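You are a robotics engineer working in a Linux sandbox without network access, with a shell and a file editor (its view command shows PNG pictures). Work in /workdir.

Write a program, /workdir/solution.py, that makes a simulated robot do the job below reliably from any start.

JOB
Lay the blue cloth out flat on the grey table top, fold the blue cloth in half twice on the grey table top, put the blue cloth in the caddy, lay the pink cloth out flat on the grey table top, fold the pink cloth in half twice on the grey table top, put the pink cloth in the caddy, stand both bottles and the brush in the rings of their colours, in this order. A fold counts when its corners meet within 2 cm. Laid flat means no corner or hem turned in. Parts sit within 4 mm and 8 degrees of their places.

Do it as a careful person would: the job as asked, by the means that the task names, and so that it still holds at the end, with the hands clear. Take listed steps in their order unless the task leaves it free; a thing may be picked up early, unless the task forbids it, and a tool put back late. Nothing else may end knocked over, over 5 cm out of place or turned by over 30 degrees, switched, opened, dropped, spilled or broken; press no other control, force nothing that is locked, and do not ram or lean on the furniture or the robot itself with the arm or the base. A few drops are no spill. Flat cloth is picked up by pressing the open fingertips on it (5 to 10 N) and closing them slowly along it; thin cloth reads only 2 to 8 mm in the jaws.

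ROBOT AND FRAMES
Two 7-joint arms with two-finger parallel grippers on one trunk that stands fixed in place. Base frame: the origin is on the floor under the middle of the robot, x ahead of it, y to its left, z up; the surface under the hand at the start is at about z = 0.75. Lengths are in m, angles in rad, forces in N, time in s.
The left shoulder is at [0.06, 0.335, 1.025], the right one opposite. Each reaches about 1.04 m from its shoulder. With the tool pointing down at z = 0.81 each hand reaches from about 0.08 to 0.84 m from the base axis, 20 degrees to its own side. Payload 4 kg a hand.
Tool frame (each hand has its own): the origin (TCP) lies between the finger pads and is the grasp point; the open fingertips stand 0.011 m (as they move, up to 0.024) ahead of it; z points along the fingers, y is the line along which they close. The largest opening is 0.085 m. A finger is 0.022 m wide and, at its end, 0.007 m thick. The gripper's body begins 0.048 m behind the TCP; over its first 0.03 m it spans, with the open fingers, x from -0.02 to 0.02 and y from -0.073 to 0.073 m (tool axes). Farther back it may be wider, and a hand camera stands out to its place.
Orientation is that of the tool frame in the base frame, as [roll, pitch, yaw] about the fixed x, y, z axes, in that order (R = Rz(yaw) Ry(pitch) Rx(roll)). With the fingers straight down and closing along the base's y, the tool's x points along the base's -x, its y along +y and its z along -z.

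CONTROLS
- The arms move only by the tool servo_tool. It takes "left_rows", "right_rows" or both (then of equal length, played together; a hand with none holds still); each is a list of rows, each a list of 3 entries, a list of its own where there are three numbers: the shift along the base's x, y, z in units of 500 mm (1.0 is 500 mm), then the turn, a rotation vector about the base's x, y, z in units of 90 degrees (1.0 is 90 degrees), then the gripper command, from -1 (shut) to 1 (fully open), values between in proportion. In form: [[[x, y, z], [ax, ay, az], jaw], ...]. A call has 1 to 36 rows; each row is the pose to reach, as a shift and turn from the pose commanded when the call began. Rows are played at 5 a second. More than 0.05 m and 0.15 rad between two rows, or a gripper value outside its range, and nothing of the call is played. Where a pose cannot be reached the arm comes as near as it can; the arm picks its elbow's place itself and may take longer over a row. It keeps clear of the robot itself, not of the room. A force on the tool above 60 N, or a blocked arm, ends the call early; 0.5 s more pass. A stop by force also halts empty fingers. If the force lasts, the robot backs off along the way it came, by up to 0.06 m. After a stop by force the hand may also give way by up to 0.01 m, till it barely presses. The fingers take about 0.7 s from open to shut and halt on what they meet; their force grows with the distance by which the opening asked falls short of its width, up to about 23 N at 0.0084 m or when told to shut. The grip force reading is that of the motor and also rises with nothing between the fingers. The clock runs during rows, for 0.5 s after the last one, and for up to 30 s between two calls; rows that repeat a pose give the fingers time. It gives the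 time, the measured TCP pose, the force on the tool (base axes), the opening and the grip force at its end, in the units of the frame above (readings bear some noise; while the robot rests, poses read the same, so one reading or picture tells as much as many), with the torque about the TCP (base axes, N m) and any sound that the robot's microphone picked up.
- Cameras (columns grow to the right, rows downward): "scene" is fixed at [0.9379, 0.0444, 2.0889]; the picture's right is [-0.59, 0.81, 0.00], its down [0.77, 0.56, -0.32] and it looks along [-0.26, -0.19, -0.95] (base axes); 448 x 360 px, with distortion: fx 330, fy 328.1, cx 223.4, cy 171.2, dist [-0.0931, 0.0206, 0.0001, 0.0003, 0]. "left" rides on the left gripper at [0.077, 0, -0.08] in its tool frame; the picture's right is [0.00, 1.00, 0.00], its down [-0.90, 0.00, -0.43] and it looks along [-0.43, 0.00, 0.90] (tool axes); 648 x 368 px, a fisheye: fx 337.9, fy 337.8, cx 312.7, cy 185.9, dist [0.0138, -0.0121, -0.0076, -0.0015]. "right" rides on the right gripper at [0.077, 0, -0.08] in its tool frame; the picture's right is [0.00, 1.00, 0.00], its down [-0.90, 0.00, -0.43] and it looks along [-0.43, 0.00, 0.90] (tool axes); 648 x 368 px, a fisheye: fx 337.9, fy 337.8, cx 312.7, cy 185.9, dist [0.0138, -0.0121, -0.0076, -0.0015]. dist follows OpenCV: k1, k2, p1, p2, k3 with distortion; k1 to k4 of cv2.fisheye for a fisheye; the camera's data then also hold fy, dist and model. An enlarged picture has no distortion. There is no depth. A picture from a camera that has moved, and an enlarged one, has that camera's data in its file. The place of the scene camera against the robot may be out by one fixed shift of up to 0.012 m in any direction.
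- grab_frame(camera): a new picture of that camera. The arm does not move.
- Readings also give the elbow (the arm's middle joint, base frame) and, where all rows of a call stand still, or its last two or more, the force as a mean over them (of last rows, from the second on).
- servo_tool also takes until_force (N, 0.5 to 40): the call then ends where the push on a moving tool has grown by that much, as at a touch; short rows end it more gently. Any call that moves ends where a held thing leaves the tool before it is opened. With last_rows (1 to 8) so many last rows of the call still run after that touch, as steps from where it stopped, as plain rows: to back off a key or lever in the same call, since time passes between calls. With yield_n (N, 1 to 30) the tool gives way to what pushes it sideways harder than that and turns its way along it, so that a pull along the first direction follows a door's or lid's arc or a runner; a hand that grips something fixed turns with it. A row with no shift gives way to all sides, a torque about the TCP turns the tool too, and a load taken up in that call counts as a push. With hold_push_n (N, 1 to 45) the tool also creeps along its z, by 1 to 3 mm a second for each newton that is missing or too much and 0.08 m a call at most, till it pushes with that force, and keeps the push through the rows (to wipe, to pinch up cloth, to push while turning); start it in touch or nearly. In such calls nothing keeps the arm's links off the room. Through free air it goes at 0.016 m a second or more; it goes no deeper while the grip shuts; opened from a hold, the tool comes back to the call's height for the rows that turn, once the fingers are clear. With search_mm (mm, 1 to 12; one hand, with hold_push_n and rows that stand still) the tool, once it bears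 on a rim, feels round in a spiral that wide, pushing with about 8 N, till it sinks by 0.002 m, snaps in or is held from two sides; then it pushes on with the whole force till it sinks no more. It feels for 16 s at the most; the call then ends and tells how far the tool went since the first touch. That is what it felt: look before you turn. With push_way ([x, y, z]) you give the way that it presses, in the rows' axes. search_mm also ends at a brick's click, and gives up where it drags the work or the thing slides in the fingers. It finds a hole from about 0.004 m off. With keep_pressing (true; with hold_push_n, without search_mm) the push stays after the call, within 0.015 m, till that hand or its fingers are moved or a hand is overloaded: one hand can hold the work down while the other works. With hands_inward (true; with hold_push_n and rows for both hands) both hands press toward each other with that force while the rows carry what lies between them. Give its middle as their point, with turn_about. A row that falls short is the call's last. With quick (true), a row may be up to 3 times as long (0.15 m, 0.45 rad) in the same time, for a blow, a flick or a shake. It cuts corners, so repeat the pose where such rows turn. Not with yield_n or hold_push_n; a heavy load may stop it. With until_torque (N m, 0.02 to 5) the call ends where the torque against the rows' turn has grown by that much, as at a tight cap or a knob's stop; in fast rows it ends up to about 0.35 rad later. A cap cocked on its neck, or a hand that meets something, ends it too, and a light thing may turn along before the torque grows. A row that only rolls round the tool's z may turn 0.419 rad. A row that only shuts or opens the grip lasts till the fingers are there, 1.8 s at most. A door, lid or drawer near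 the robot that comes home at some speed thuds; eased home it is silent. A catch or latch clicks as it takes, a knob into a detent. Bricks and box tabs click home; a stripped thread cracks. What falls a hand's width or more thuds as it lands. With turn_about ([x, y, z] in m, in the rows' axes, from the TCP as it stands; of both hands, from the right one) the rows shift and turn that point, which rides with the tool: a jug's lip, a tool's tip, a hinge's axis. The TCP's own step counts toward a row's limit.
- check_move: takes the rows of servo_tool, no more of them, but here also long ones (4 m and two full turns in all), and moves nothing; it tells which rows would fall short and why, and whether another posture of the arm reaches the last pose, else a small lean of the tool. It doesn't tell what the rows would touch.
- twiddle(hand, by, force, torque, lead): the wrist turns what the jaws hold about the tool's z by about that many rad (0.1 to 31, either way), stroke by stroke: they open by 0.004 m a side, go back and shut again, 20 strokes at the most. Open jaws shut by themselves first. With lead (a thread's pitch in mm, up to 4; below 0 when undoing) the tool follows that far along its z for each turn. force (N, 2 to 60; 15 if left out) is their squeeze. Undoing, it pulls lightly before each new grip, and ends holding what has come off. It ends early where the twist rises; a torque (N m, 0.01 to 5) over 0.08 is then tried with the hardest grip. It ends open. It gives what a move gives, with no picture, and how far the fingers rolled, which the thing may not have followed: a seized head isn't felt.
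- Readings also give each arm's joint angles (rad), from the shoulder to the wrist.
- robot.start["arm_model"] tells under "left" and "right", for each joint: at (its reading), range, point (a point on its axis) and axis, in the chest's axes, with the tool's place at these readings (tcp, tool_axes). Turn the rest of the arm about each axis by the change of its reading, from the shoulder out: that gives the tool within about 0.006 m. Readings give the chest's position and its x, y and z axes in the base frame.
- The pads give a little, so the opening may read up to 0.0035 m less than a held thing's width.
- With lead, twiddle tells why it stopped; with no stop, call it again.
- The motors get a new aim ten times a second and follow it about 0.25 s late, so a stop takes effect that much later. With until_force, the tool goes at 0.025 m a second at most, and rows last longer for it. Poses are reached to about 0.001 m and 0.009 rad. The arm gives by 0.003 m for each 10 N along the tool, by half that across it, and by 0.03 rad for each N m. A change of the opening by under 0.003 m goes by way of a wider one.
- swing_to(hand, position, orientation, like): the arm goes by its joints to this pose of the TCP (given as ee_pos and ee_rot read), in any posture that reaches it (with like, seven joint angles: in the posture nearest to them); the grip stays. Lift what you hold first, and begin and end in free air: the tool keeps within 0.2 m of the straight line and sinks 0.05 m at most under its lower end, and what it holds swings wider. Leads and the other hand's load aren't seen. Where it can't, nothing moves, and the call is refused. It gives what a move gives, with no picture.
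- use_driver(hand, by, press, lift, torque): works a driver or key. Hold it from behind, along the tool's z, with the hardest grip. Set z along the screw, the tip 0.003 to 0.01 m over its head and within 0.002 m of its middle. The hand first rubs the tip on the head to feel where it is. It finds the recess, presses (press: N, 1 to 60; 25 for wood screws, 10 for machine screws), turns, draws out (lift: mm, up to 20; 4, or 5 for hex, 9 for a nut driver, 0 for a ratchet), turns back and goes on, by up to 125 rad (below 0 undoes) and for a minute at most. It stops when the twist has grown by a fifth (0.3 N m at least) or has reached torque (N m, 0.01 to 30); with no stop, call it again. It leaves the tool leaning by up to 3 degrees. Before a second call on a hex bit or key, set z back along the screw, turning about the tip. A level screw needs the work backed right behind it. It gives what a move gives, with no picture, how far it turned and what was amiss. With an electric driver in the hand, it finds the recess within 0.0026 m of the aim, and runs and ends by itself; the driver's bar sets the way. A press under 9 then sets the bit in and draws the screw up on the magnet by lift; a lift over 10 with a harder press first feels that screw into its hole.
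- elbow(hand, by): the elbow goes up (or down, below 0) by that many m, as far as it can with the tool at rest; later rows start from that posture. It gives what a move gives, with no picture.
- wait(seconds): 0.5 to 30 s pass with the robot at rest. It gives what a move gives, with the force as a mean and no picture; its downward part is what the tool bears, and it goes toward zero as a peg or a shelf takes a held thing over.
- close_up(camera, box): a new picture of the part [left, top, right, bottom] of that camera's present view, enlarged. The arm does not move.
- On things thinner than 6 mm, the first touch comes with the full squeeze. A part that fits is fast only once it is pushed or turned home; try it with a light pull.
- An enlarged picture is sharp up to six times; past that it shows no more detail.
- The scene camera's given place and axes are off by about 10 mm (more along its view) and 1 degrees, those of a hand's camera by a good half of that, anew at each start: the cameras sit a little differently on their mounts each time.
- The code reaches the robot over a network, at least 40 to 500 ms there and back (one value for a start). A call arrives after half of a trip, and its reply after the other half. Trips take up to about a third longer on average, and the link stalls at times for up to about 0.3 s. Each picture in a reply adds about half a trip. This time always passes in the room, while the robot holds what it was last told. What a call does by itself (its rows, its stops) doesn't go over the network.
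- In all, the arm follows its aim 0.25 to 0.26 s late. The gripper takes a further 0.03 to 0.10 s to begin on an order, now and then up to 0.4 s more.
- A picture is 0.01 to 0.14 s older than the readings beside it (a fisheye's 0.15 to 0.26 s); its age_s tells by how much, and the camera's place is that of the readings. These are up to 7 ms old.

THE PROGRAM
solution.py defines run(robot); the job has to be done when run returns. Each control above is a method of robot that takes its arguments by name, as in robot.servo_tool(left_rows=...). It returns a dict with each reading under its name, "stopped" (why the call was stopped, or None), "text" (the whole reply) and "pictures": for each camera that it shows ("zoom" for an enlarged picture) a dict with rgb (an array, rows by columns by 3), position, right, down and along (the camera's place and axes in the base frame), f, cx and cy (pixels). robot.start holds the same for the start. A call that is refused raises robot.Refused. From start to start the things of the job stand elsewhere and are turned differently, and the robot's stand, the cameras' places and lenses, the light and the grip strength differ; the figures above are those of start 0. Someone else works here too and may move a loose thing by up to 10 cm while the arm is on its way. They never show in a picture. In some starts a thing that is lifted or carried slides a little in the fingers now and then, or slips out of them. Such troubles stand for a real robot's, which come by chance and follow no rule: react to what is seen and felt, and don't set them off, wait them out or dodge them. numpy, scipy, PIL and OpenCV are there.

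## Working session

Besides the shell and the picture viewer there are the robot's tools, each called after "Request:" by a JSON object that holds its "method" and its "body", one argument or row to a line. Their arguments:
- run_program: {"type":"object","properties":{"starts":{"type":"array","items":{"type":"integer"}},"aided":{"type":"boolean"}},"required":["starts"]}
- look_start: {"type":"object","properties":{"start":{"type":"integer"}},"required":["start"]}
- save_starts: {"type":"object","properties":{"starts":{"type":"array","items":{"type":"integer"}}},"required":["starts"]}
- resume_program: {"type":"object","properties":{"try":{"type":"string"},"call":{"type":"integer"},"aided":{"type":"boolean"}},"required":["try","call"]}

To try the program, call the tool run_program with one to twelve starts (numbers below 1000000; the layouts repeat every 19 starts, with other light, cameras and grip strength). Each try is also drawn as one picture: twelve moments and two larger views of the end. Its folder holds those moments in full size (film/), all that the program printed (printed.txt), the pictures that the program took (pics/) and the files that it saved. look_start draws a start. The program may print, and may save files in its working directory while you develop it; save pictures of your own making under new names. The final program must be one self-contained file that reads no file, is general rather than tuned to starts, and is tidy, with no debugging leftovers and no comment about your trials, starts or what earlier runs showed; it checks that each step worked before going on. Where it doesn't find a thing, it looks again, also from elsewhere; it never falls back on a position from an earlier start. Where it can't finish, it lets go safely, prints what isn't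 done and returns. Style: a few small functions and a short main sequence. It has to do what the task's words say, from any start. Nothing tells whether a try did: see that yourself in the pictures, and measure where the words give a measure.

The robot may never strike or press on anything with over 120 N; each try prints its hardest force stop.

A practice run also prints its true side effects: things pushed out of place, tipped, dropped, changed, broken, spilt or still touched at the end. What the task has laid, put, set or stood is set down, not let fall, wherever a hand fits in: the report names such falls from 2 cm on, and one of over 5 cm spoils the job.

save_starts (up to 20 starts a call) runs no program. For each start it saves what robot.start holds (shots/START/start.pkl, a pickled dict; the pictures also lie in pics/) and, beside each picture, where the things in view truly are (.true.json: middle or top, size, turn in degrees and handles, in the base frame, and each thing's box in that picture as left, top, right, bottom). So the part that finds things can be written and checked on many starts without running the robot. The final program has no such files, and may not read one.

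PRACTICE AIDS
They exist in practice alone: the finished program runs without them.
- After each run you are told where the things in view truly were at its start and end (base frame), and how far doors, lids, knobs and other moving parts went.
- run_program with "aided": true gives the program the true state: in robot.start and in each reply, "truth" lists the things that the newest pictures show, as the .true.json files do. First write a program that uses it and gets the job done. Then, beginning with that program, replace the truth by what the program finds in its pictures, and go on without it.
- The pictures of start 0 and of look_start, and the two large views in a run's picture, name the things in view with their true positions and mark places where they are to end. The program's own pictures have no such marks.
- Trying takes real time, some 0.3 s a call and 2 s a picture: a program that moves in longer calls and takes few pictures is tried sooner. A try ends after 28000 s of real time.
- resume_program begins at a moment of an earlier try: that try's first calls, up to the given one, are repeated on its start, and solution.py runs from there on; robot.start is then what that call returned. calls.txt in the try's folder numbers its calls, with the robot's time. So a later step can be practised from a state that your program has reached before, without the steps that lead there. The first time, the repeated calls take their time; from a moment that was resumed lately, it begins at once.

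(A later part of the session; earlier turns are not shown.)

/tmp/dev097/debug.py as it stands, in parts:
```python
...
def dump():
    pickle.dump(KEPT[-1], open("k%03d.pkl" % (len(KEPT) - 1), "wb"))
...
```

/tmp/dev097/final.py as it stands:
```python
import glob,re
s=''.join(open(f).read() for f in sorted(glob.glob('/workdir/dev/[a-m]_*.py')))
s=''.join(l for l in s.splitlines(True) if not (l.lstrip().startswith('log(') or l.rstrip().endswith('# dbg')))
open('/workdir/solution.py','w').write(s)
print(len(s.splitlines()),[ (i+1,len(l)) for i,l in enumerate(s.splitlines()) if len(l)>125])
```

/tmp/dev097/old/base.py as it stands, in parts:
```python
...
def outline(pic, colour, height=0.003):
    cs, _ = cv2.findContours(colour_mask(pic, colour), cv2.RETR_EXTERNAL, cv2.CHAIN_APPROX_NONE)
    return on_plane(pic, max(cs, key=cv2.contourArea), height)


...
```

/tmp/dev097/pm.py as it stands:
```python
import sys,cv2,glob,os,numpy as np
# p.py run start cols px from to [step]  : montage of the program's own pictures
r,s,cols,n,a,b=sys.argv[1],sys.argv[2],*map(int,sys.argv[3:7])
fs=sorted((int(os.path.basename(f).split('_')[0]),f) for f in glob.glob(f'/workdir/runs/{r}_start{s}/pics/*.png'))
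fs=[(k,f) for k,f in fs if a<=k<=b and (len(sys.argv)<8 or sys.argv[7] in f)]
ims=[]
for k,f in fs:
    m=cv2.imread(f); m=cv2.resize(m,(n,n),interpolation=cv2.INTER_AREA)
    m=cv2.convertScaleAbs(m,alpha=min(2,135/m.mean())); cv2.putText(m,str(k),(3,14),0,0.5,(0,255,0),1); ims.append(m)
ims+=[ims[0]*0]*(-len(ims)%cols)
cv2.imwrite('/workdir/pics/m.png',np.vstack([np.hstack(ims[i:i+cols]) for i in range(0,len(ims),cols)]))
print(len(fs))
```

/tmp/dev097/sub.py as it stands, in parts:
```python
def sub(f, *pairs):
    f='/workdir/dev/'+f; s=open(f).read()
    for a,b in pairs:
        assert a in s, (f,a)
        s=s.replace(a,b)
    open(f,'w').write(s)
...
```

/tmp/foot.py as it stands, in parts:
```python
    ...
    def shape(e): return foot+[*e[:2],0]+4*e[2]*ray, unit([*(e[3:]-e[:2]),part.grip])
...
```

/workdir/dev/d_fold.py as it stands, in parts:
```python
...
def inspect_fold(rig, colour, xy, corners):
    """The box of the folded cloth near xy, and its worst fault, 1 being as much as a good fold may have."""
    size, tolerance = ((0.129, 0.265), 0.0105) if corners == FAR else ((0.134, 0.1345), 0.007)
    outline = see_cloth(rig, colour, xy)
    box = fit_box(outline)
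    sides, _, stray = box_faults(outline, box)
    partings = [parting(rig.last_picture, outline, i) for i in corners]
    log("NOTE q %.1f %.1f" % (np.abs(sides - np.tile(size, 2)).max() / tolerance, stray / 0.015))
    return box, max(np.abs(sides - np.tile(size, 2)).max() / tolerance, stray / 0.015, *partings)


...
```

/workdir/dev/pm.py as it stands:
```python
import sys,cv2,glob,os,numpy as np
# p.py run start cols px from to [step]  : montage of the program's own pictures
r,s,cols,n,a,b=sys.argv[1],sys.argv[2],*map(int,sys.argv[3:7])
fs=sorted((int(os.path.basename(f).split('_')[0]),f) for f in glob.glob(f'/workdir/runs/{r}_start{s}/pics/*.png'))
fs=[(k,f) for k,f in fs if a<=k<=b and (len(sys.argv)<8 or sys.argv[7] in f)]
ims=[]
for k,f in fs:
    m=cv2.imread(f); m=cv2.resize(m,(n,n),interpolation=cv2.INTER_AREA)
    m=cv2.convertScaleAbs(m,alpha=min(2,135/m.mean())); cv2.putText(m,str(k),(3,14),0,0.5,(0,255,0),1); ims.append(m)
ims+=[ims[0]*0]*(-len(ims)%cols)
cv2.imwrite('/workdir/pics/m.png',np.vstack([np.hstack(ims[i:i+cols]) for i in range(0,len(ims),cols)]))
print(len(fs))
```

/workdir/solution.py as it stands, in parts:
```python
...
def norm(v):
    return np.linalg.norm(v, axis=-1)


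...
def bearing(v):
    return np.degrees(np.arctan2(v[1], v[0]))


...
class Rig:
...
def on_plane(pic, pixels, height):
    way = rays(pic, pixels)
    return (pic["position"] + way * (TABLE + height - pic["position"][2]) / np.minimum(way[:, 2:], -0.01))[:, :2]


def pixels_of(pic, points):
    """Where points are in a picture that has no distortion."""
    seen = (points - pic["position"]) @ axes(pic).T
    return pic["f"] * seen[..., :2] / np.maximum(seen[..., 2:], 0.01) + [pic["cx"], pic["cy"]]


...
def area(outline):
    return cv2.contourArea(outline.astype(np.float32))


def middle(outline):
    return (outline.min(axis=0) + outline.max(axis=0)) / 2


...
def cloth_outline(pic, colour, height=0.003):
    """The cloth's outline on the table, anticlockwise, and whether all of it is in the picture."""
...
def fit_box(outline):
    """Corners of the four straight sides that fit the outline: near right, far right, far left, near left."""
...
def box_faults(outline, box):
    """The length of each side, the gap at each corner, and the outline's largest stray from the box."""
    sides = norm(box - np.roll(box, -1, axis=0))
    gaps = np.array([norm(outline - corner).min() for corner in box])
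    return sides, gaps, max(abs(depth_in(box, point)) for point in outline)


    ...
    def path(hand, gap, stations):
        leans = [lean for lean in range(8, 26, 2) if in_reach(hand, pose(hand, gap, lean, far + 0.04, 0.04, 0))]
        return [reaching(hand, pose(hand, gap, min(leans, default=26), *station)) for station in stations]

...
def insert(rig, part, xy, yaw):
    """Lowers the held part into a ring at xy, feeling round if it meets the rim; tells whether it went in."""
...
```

View /workdir/pics/flat_blue.png

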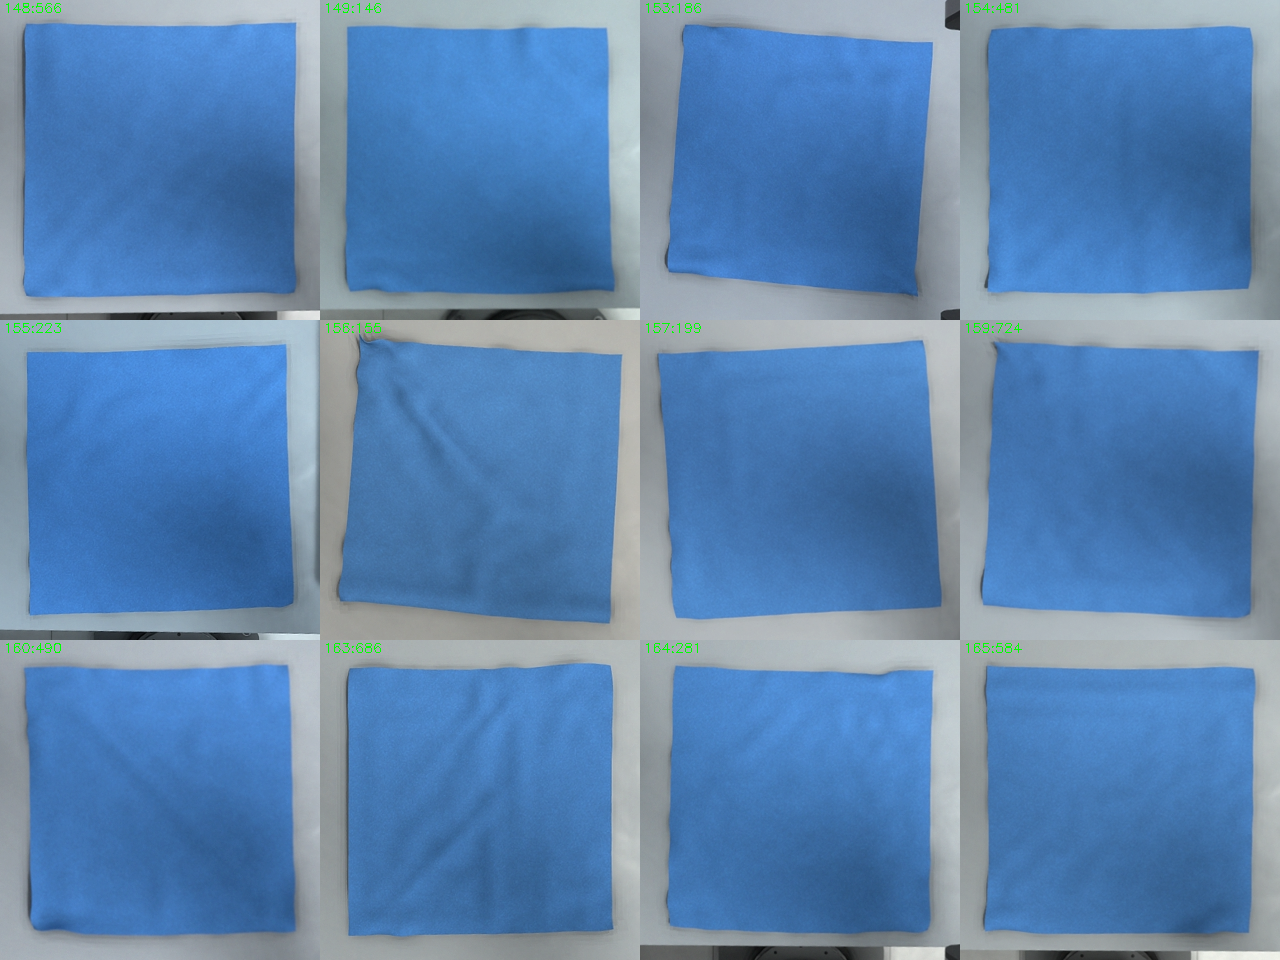

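View /workdir/pics/flat_pink.png

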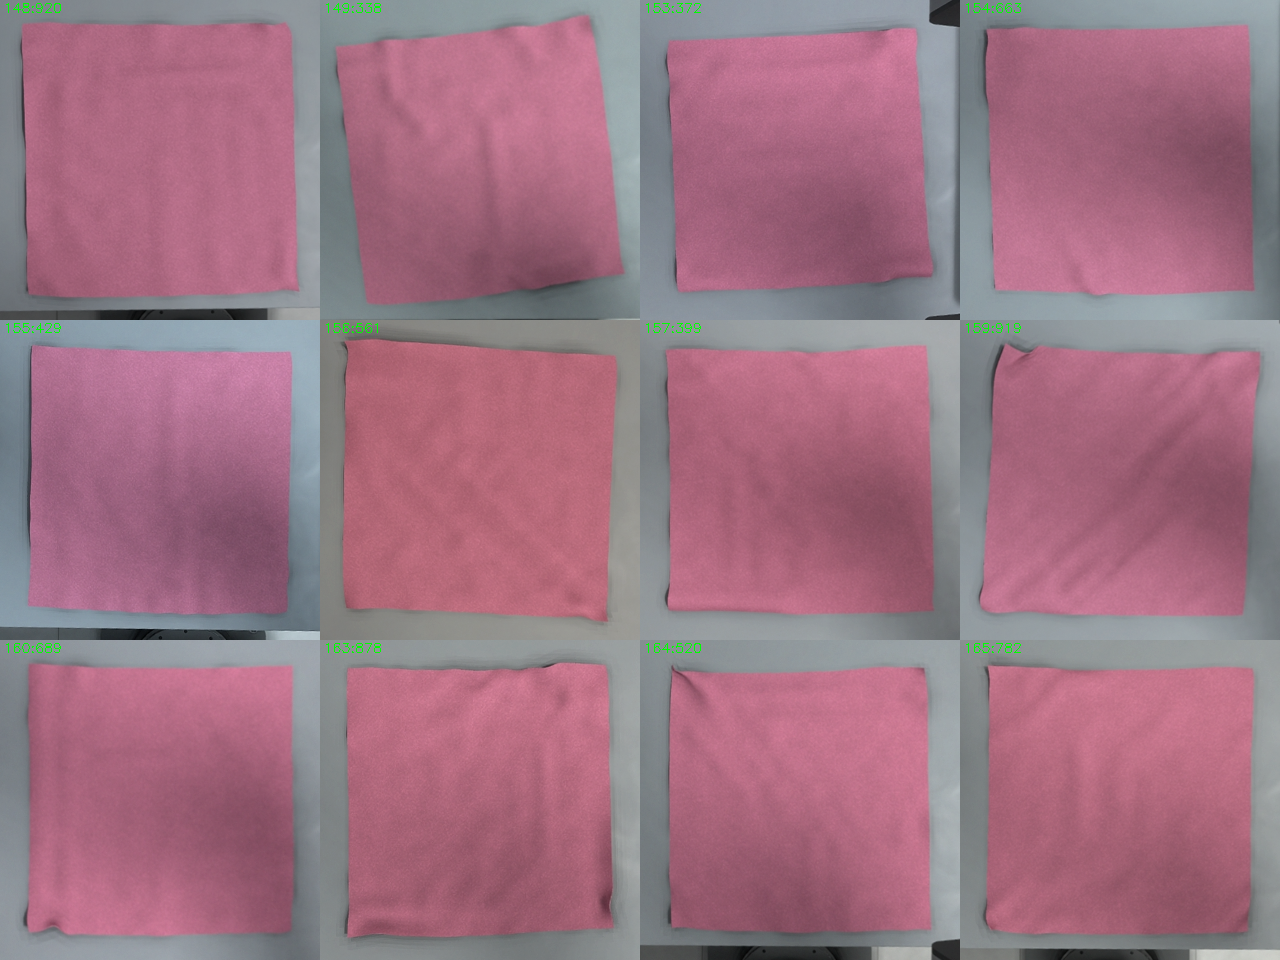

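View /workdir/pics/half_pink.png

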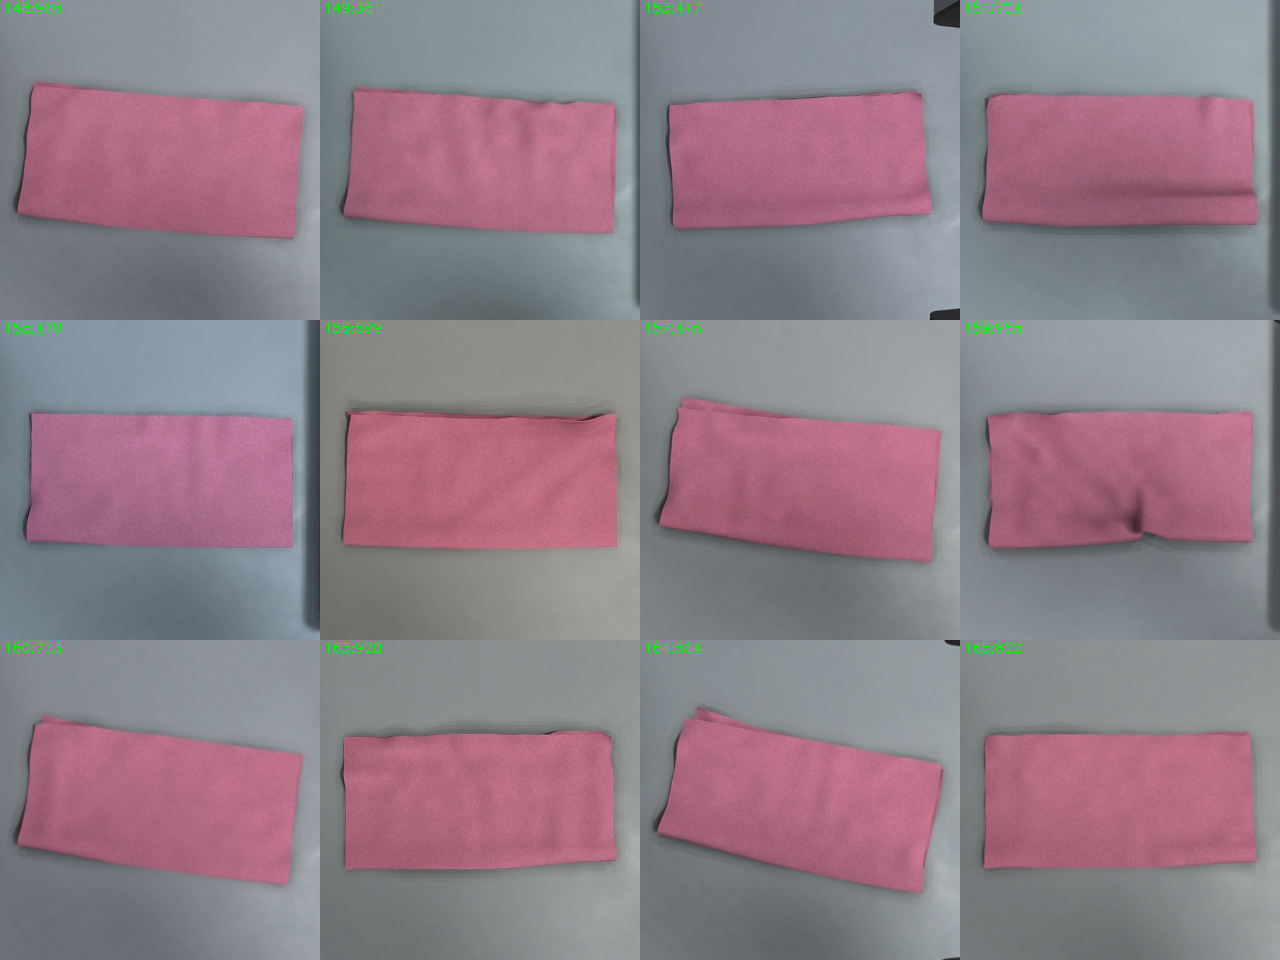

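View /workdir/pics/quarter_pink.png

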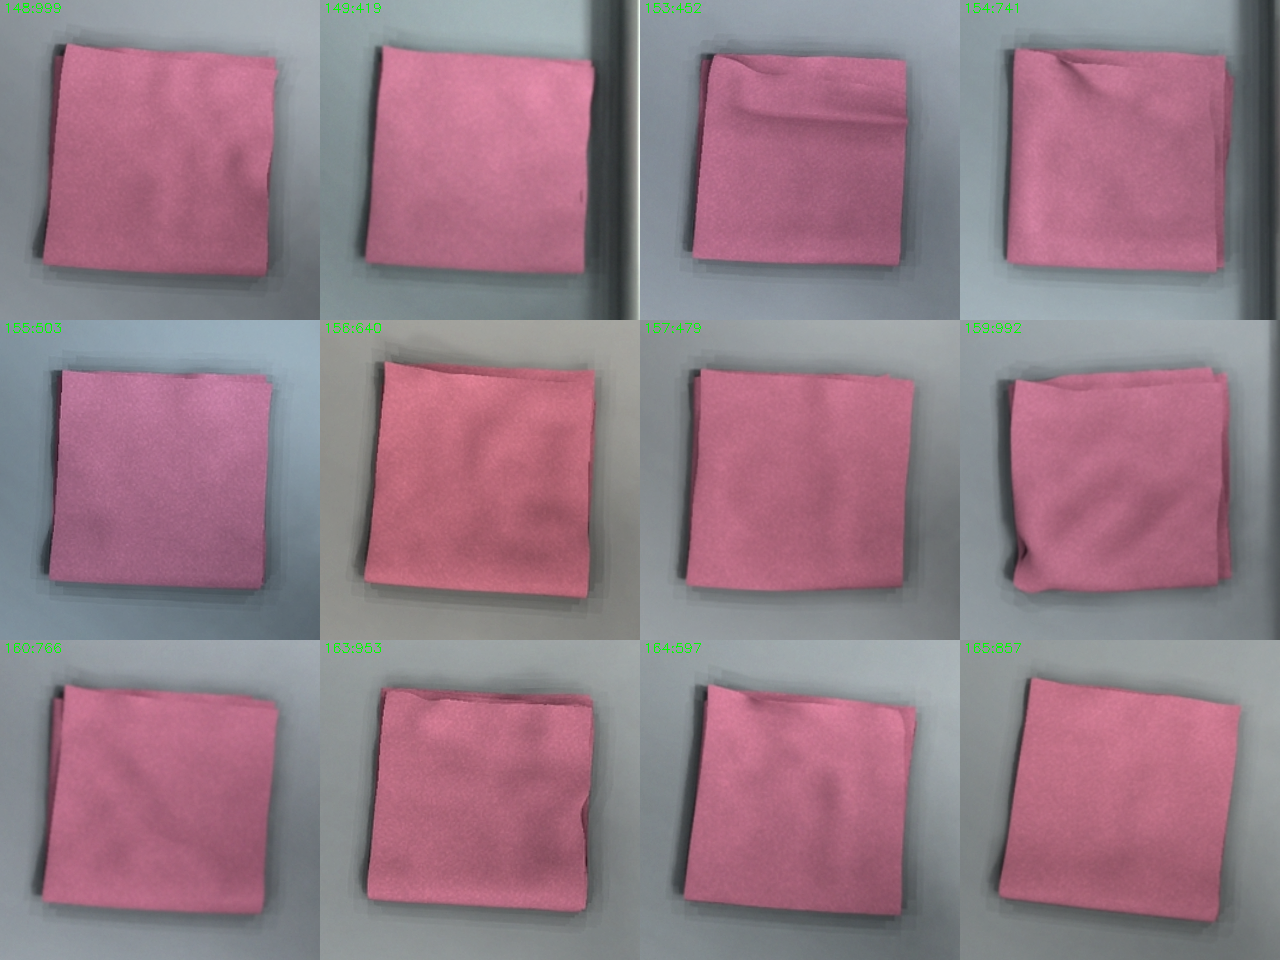

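View /workdir/pics/half_blue.png

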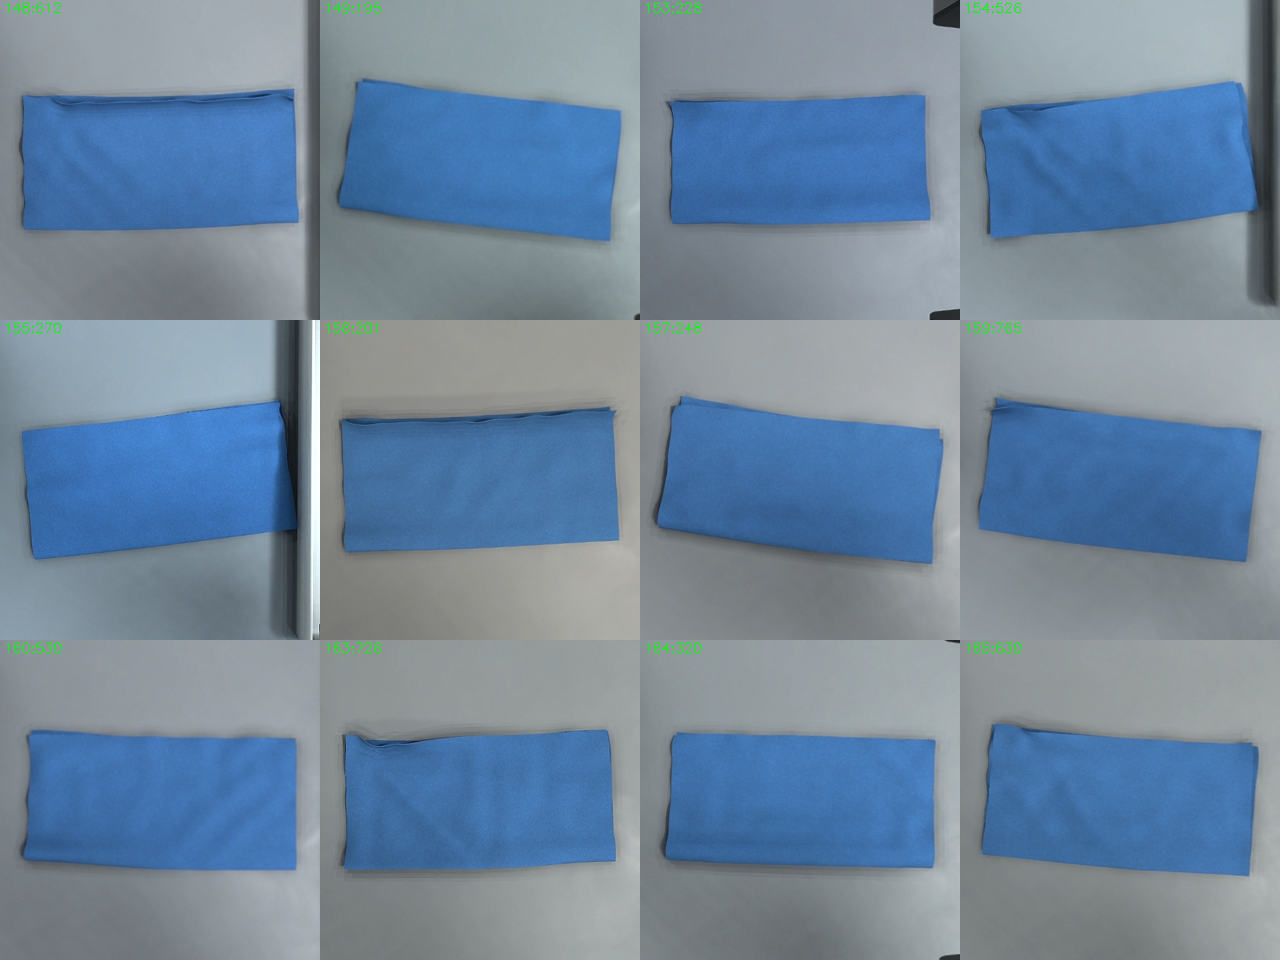

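View /workdir/pics/quarter_blue.png

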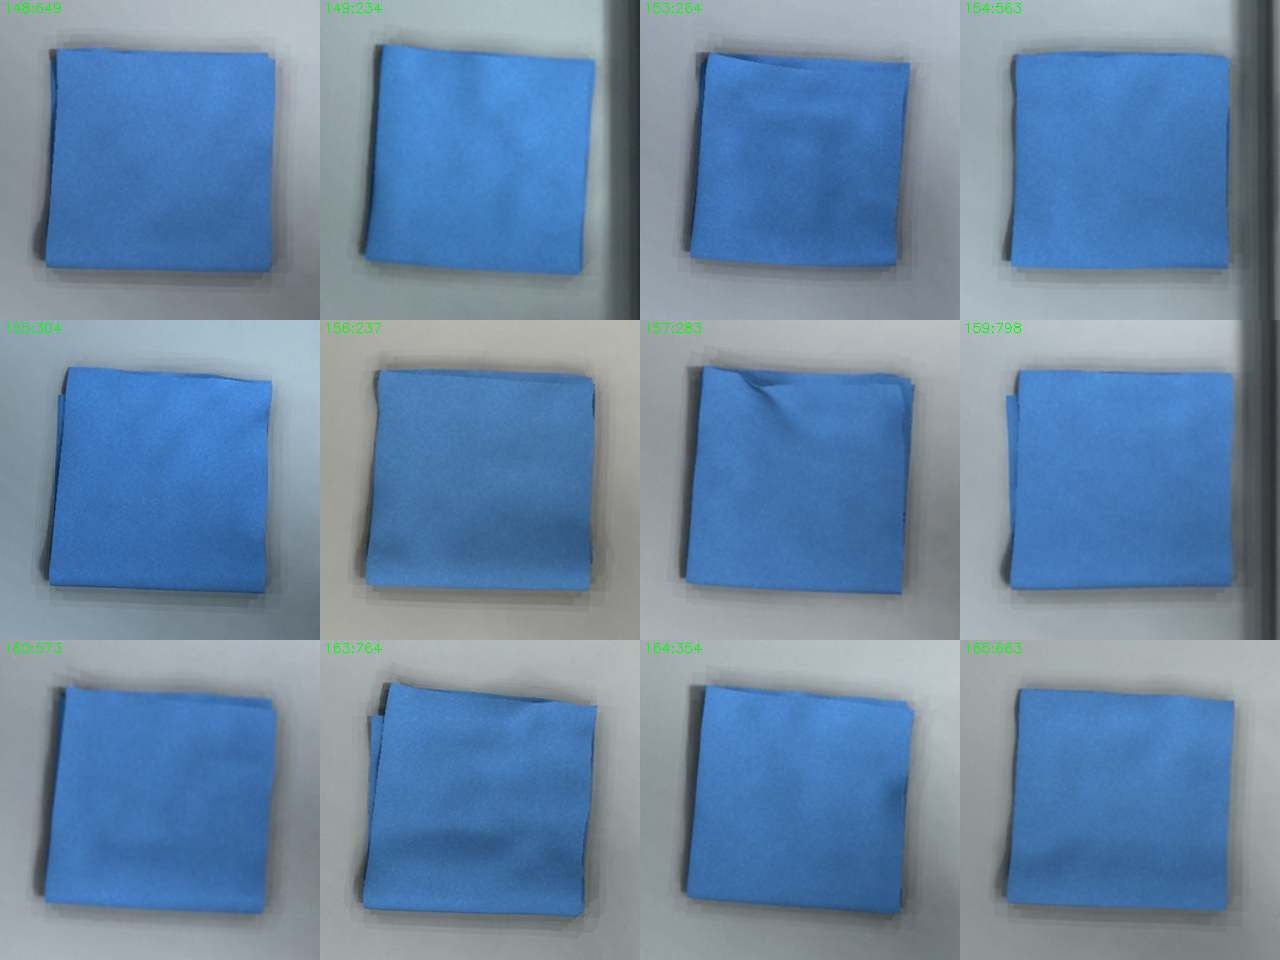

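```bash
cd /workdir; for d in runs/104_*; do echo $d $(stat -c %y $d/solution.py | cut -c12-19) $(stat -c %y $d/pics/003_zoom.png | cut -c12-19) $(stat -c %y $d/film.png | cut -c12-19) $(tail -1 $d/calls.txt); done;  for d in runs/102_*; do echo $d $(stat -c %y $d/film.png | cut -c12-19) $(tail -1 $d/calls.txt); done; for d in runs/101_* runs/103_*; do echo $d $(stat -c %y $d/film.png | cut -c12-19); done | sed -n '1p;$p'
cat > dev/quart.py <<'EOF'
import sys,cv2,glob,os,json,pickle,numpy as np
sys.path.insert(0,'/workdir'); import solution as S
def load(f):
    p=json.load(open(f[:-3]+'json')); p={k:(np.array(v) if isinstance(v,list) else v) for k,v in p.items()}
    p['rgb']=cv2.imread(f)[...,::-1].copy(); return p
if __name__=='__main__':
  out=[]
  for d in sorted(glob.glob('runs/104_*')+glob.glob('runs/102_*')+glob.glob('runs/097_*'))[int(sys.argv[1])::2]:
    for f in sorted(glob.glob(d+'/pics/*zoom.png'),key=lambda f:int(os.path.basename(f).split('_')[0])):
        p=load(f)
        for col in ('blue','pink'):
            o,w=S.cloth_outline(p,col)
            if o is None or not w or not 0.21<S.area(o)/S.CLOTH**2<0.32: continue
            H,W=p['rgb'].shape[:2]; c=S.on_plane(p,[(W/2,H/2)],0)[0]
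            box=S.fit_box(o); sides,_,stray=S.box_faults(o,box)
            if S.norm(c-S.middle(o))<0.07 and np.abs(sides-0.135).max()<0.016 and stray<0.02: out.append((f,col,o))
  pickle.dump(out,open(f'/tmp/q{sys.argv[1]}.pkl','wb')); print(len(out))
EOF
(python3 dev/quart.py 0 & python3 dev/quart.py 1; wait)
python3 dev/pm.py 104 154 4 320 730 790 zoom; cp pics/m.png pics/ma.png; python3 dev/pm.py 104 163 4 320 755 800 zoom
```

```text
runs/104_start148 09:13:41 00:00:00 00:00:00 1035 2118.6 s servo_tool
runs/104_start149 09:14:07 00:00:00 456 1110.2 s servo_tool
runs/104_start153 09:13:42 00:00:00 489 981.3 s swing_to
runs/104_start154 09:13:42 00:00:00 00:00:00 776 1564.7 s swing_to
runs/104_start155 09:13:42 00:00:00 538 1080.9 s servo_tool
runs/104_start156 09:13:42 00:00:00 667 1614.3 s swing_to
runs/104_start157 09:14:08 00:00:00 514 1053.9 s swing_to
runs/104_start159 09:13:42 00:00:00 1015 2238.9 s swing_to
runs/104_start160 09:14:11 00:00:00 793 1694.7 s swing_to
runs/104_start163 09:14:08 00:00:00 979 2005.4 s servo_tool
runs/104_start164 09:14:09 00:00:00 627 1265.0 s servo_tool
runs/104_start165 09:14:12 00:00:00 877 2090.3 s servo_tool
runs/102_start131 00:00:00 483 1014.0 s swing_to
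runs/102_start132 00:00:00 438 860.1 s swing_to
runs/102_start133 00:00:00 501 1159.8 s swing_to
runs/102_start135 00:00:00 1068 2443.1 s swing_to
runs/102_start137 00:00:00 802 1754.0 s swing_to
runs/102_start139 00:00:00 580 1308.9 s servo_tool
runs/102_start140 00:00:00 1388 3061.4 s swing_to
runs/102_start142 00:00:00 1389 3124.5 s swing_to
runs/102_start143 00:00:00 440 986.2 s swing_to
runs/102_start145 00:00:00 1188 2758.8 s servo_tool
runs/102_start146 00:00:00 786 1734.2 s swing_to
runs/102_start147 00:00:00 599 1203.4 s servo_tool
runs/101_start100 00:00:00
runs/103_start145 00:00:00
193
210
10
7stat: cannot statx 'runs/104_start149/pics/003_zoom.png': No such file or directory
stat: cannot statx 'runs/104_start153/pics/003_zoom.png': No such file or directory
stat: cannot statx 'runs/104_start155/pics/003_zoom.png': No such file or directory
stat: cannot statx 'runs/104_start156/pics/003_zoom.png': No such file or directory
stat: cannot statx 'runs/104_start157/pics/003_zoom.png': No such file or directory
stat: cannot statx 'runs/104_start159/pics/003_zoom.png': No such file or directory
stat: cannot statx 'runs/104_start160/pics/003_zoom.png': No such file or directory
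stat: cannot statx 'runs/104_start163/pics/003_zoom.png': No such file or directory
stat: cannot statx 'runs/104_start164/pics/003_zoom.png': No such file or directory
stat: cannot statx 'runs/104_start165/pics/003_zoom.png': No such file or directory
```

View /workdir/pics/ma.png

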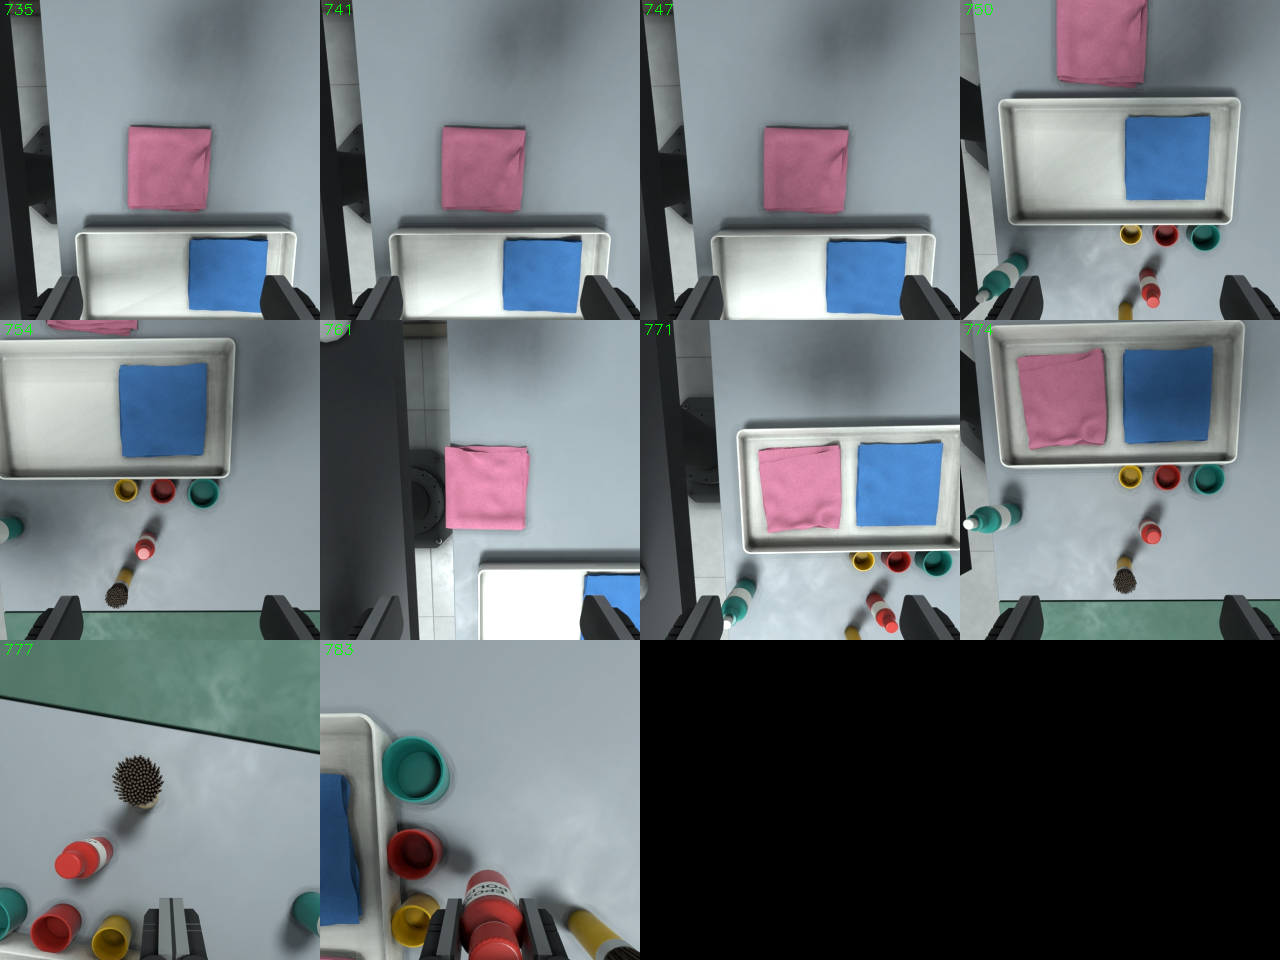

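View /workdir/pics/m.png

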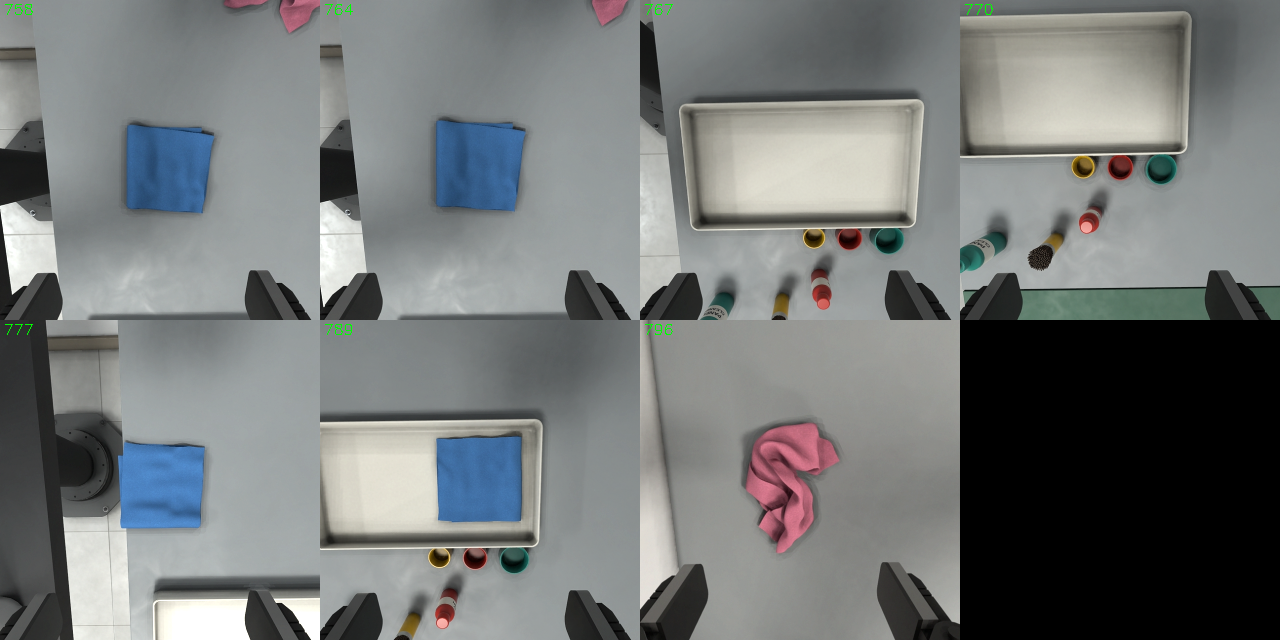

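```bash
cd /workdir && cat > dev/split.py <<'EOF'
import sys,pickle,cv2,numpy as np
sys.path.insert(0,'/workdir'); sys.path.insert(0,'/workdir/dev'); import solution as S
from solution import *
from quart import load
def angles(outline, reach):
    back, ahead = (np.roll(outline, k, axis=0) - outline for k in (reach, -reach))
    return (bearing(back.T) - bearing(ahead.T)) % 360
def split(outline, corner):
    sharpness = angles(outline, 3)
    points = outline[(sharpness == minimum_filter1d(sharpness, 7, mode="wrap")) & (sharpness < 150) & (norm(outline - corner) < 0.035)]
    return norm(points[:, None] - points).max(initial=0)
Q=pickle.load(open('/tmp/q0.pkl','rb'))+pickle.load(open('/tmp/q1.pkl','rb'))
R=[]
for f,col,o in Q:
    box=fit_box(o)
    s=[split(o,c) for c in box]
    if max(s[1:])>0.0165: R.append((max(s[1:]),int(np.argmax(s[1:]))+1,f,col,o))
R.sort(key=lambda r:-r[0]); print(len(Q),len(R))
ims=[]
for s,i,f,col,o in R[:48]:
    p=load(f); c=middle(o); g=np.linspace(-.085,.085,170); yy,xx=np.meshgrid(c[1]-g,c[0]-g)
    m=cv2.remap(p['rgb'][...,::-1].copy(),pixels_of(p,np.dstack([xx,yy,xx*0+0.753])).astype(np.float32),None,cv2.INTER_LINEAR); m=cv2.convertScaleAbs(m,alpha=min(2,135/m.mean()))
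    t=f.split('/'); cv2.putText(m,f"{t[1][9:]}:{t[3].split('_')[0]}",(40,80),0,0.45,(0,255,0),1); cv2.putText(m,f"c{i} {s*1000:.1f}",(40,100),0,0.45,(0,255,255),1); ims.append(m)
ims+=[ims[0]*0]*(-len(ims)%8)
cv2.imwrite('pics/m.png',np.vstack([np.hstack(ims[i:i+8]) for i in range(0,len(ims),8)]))
EOF
python3 dev/split.py; cat dev/sub.py; grep -n "def tips\|def parting\|def inspect_fold" dev/[a-m]_*.py
```

```text
403 33
def sub(f, *pairs):
    f='/workdir/dev/'+f; s=open(f).read()
    for a,b in pairs:
        assert a in s, (f,a)
        s=s.replace(a,b)
    open(f,'w').write(s)
def redo(f, name, text):
    import re
    f='/workdir/dev/'+f; s=open(f).read()
    m=re.search(r'^def %s\(.*?(?=^\S|\Z)' % name, s[0:], re.S|re.M)
    i=s.index('\ndef %s(' % name)+1
    m=re.search(r'\n\n\n(?=\S)', s[i:]); j=i+m.start() if m else len(s)-1
    s=s[:i]+text.strip('\n')+s[j:] if text.strip() else s[:i-3]+s[j:]
    open(f,'w').write(s)
dev/c_cloth.py:57:def tips(outline):
dev/c_cloth.py:113:def parting(pic, outline, i):
dev/d_fold.py:363:def inspect_fold(rig, colour, xy, corners):
```

View /workdir/pics/m.png

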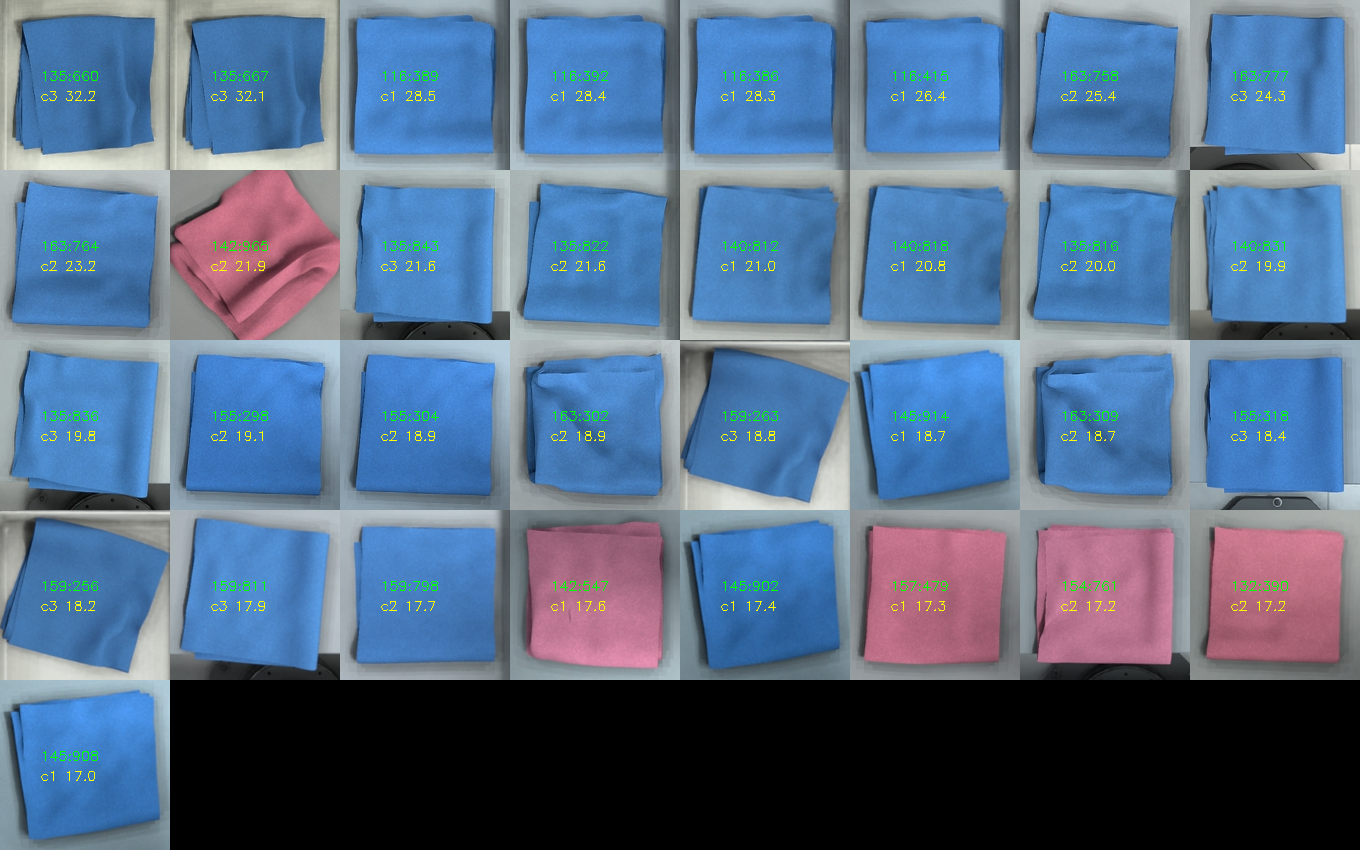

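```bash
cd /workdir/dev && python3 - <<'EOF'
from sub import *
sub('c_cloth.py',
('''def tips(outline):
    """The outline's tips: the index, the likeness to a corner (0 to 1) and the way into the cloth."""
    def angles(reach):
        back, ahead = (np.roll(outline, k, axis=0) - outline for k in (reach, -reach))
        return (bearing(back.T) - bearing(ahead.T)) % 360
    fine, plain, broad = angles(4), angles(9), angles(22)
''','''def inner_angles(outline, reach):
    back, forth = (np.roll(outline, k, axis=0) - outline for k in (reach, -reach))
    return (bearing(back.T) - bearing(forth.T)) % 360


def tips(outline):
    """The outline's tips: the index, the likeness to a corner (0 to 1) and the way into the cloth."""
    fine, plain, broad = (inner_angles(outline, reach) for reach in (4, 9, 22))
'''),
('''def parting(pic, outline, i):''','''def tips_meet(outline, corner):
    """Whether the tips of the layers that show at a corner of a folded cloth are near enough to each other."""
    angles = inner_angles(outline, 3)
    sharp = (angles == minimum_filter1d(angles, 7, mode="wrap")) & (angles < 145)
    points = outline[sharp & (norm(outline - corner) < 0.035)]
    return (norm(points[:, None] - points) < 0.0195).all()


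def parting(pic, outline, i):'''))
sub('d_fold.py',
('''    partings = [parting(rig.last_picture, outline, i) for i in corners]
''','''    partings = [parting(rig.last_picture, outline, i) for i in corners]
    partings += [2 for corner in box if not tips_meet(outline, corner)]
'''))
EOF
cd /workdir && python3 dev/final.py && python3 dev/undef.py; diff solution.py dev/old/solution_104.py
sed -e 's/0.21<S.area(o)\/S.CLOTH\*\*2<0.32/0.42<S.area(o)\/S.CLOTH**2<0.58/; s/np.abs(sides-0.135).max()<0.016/np.abs(sides-[.129,.265]*2).max()<0.016/; s/tmp\/q/tmp\/h/; s/+glob.glob(.runs\/097_\*.)//' dev/quart.py > /tmp/half.py; (python3 /tmp/half.py 0 & python3 /tmp/half.py 1; wait)
python3 - <<'EOF'
import sys,pickle,cv2,numpy as np
sys.path.insert(0,'/workdir'); sys.path.insert(0,'/workdir/dev')
from solution import *
from quart import load
Q=sum((pickle.load(open(f'/tmp/{n}.pkl','rb')) for n in ('q0','q1','h0','h1')),[])
ims=[]
for f,col,o in Q:
    bad=[i for i,c in enumerate(fit_box(o)) if not tips_meet(o,c)]
    if not bad: continue
    h=.085 if area(o)<0.025 else .15
    p=load(f); c=middle(o); g=np.linspace(-h,h,220); yy,xx=np.meshgrid(c[1]-g,c[0]-g)
    m=cv2.remap(p['rgb'][...,::-1].copy(),pixels_of(p,np.dstack([xx,yy,xx*0+0.753])).astype(np.float32),None,cv2.INTER_LINEAR); m=cv2.convertScaleAbs(m,alpha=min(2,135/m.mean()))
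    t=f.split('/'); cv2.putText(m,f"{t[1][9:]}:{t[3].split('_')[0]} {bad}",(50,110),0,0.45,(0,255,0),1); ims.append(m)
print(len(Q),len(ims))
ims+=[ims[0]*0]*(-len(ims)%6)
cv2.imwrite('pics/m.png',np.vstack([np.hstack(ims[i:i+6]) for i in range(0,len(ims),6)]))
EOF
```

```text
1402 []
unused globals {'run'}
385,389d384
< def inner_angles(outline, reach):
<     back, forth = (np.roll(outline, k, axis=0) - outline for k in (reach, -reach))
<     return (bearing(back.T) - bearing(forth.T)) % 360
< 
< 
392c387,390
<     fine, plain, broad = (inner_angles(outline, reach) for reach in (4, 9, 22))
---
>     def angles(reach):
>         back, ahead = (np.roll(outline, k, axis=0) - outline for k in (reach, -reach))
>         return (bearing(back.T) - bearing(ahead.T)) % 360
>     fine, plain, broad = angles(4), angles(9), angles(22)
443,450d440
< def tips_meet(outline, corner):
<     """Whether the tips of the layers that show at a corner of a folded cloth are near enough to each other."""
<     angles = inner_angles(outline, 3)
<     sharp = (angles == minimum_filter1d(angles, 7, mode="wrap")) & (angles < 145)
<     points = outline[sharp & (norm(outline - corner) < 0.035)]
<     return (norm(points[:, None] - points) < 0.0195).all()
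< 
< 
999d988
<     partings += [2 for corner in box if not tips_meet(outline, corner)]
76
97
576 32
```

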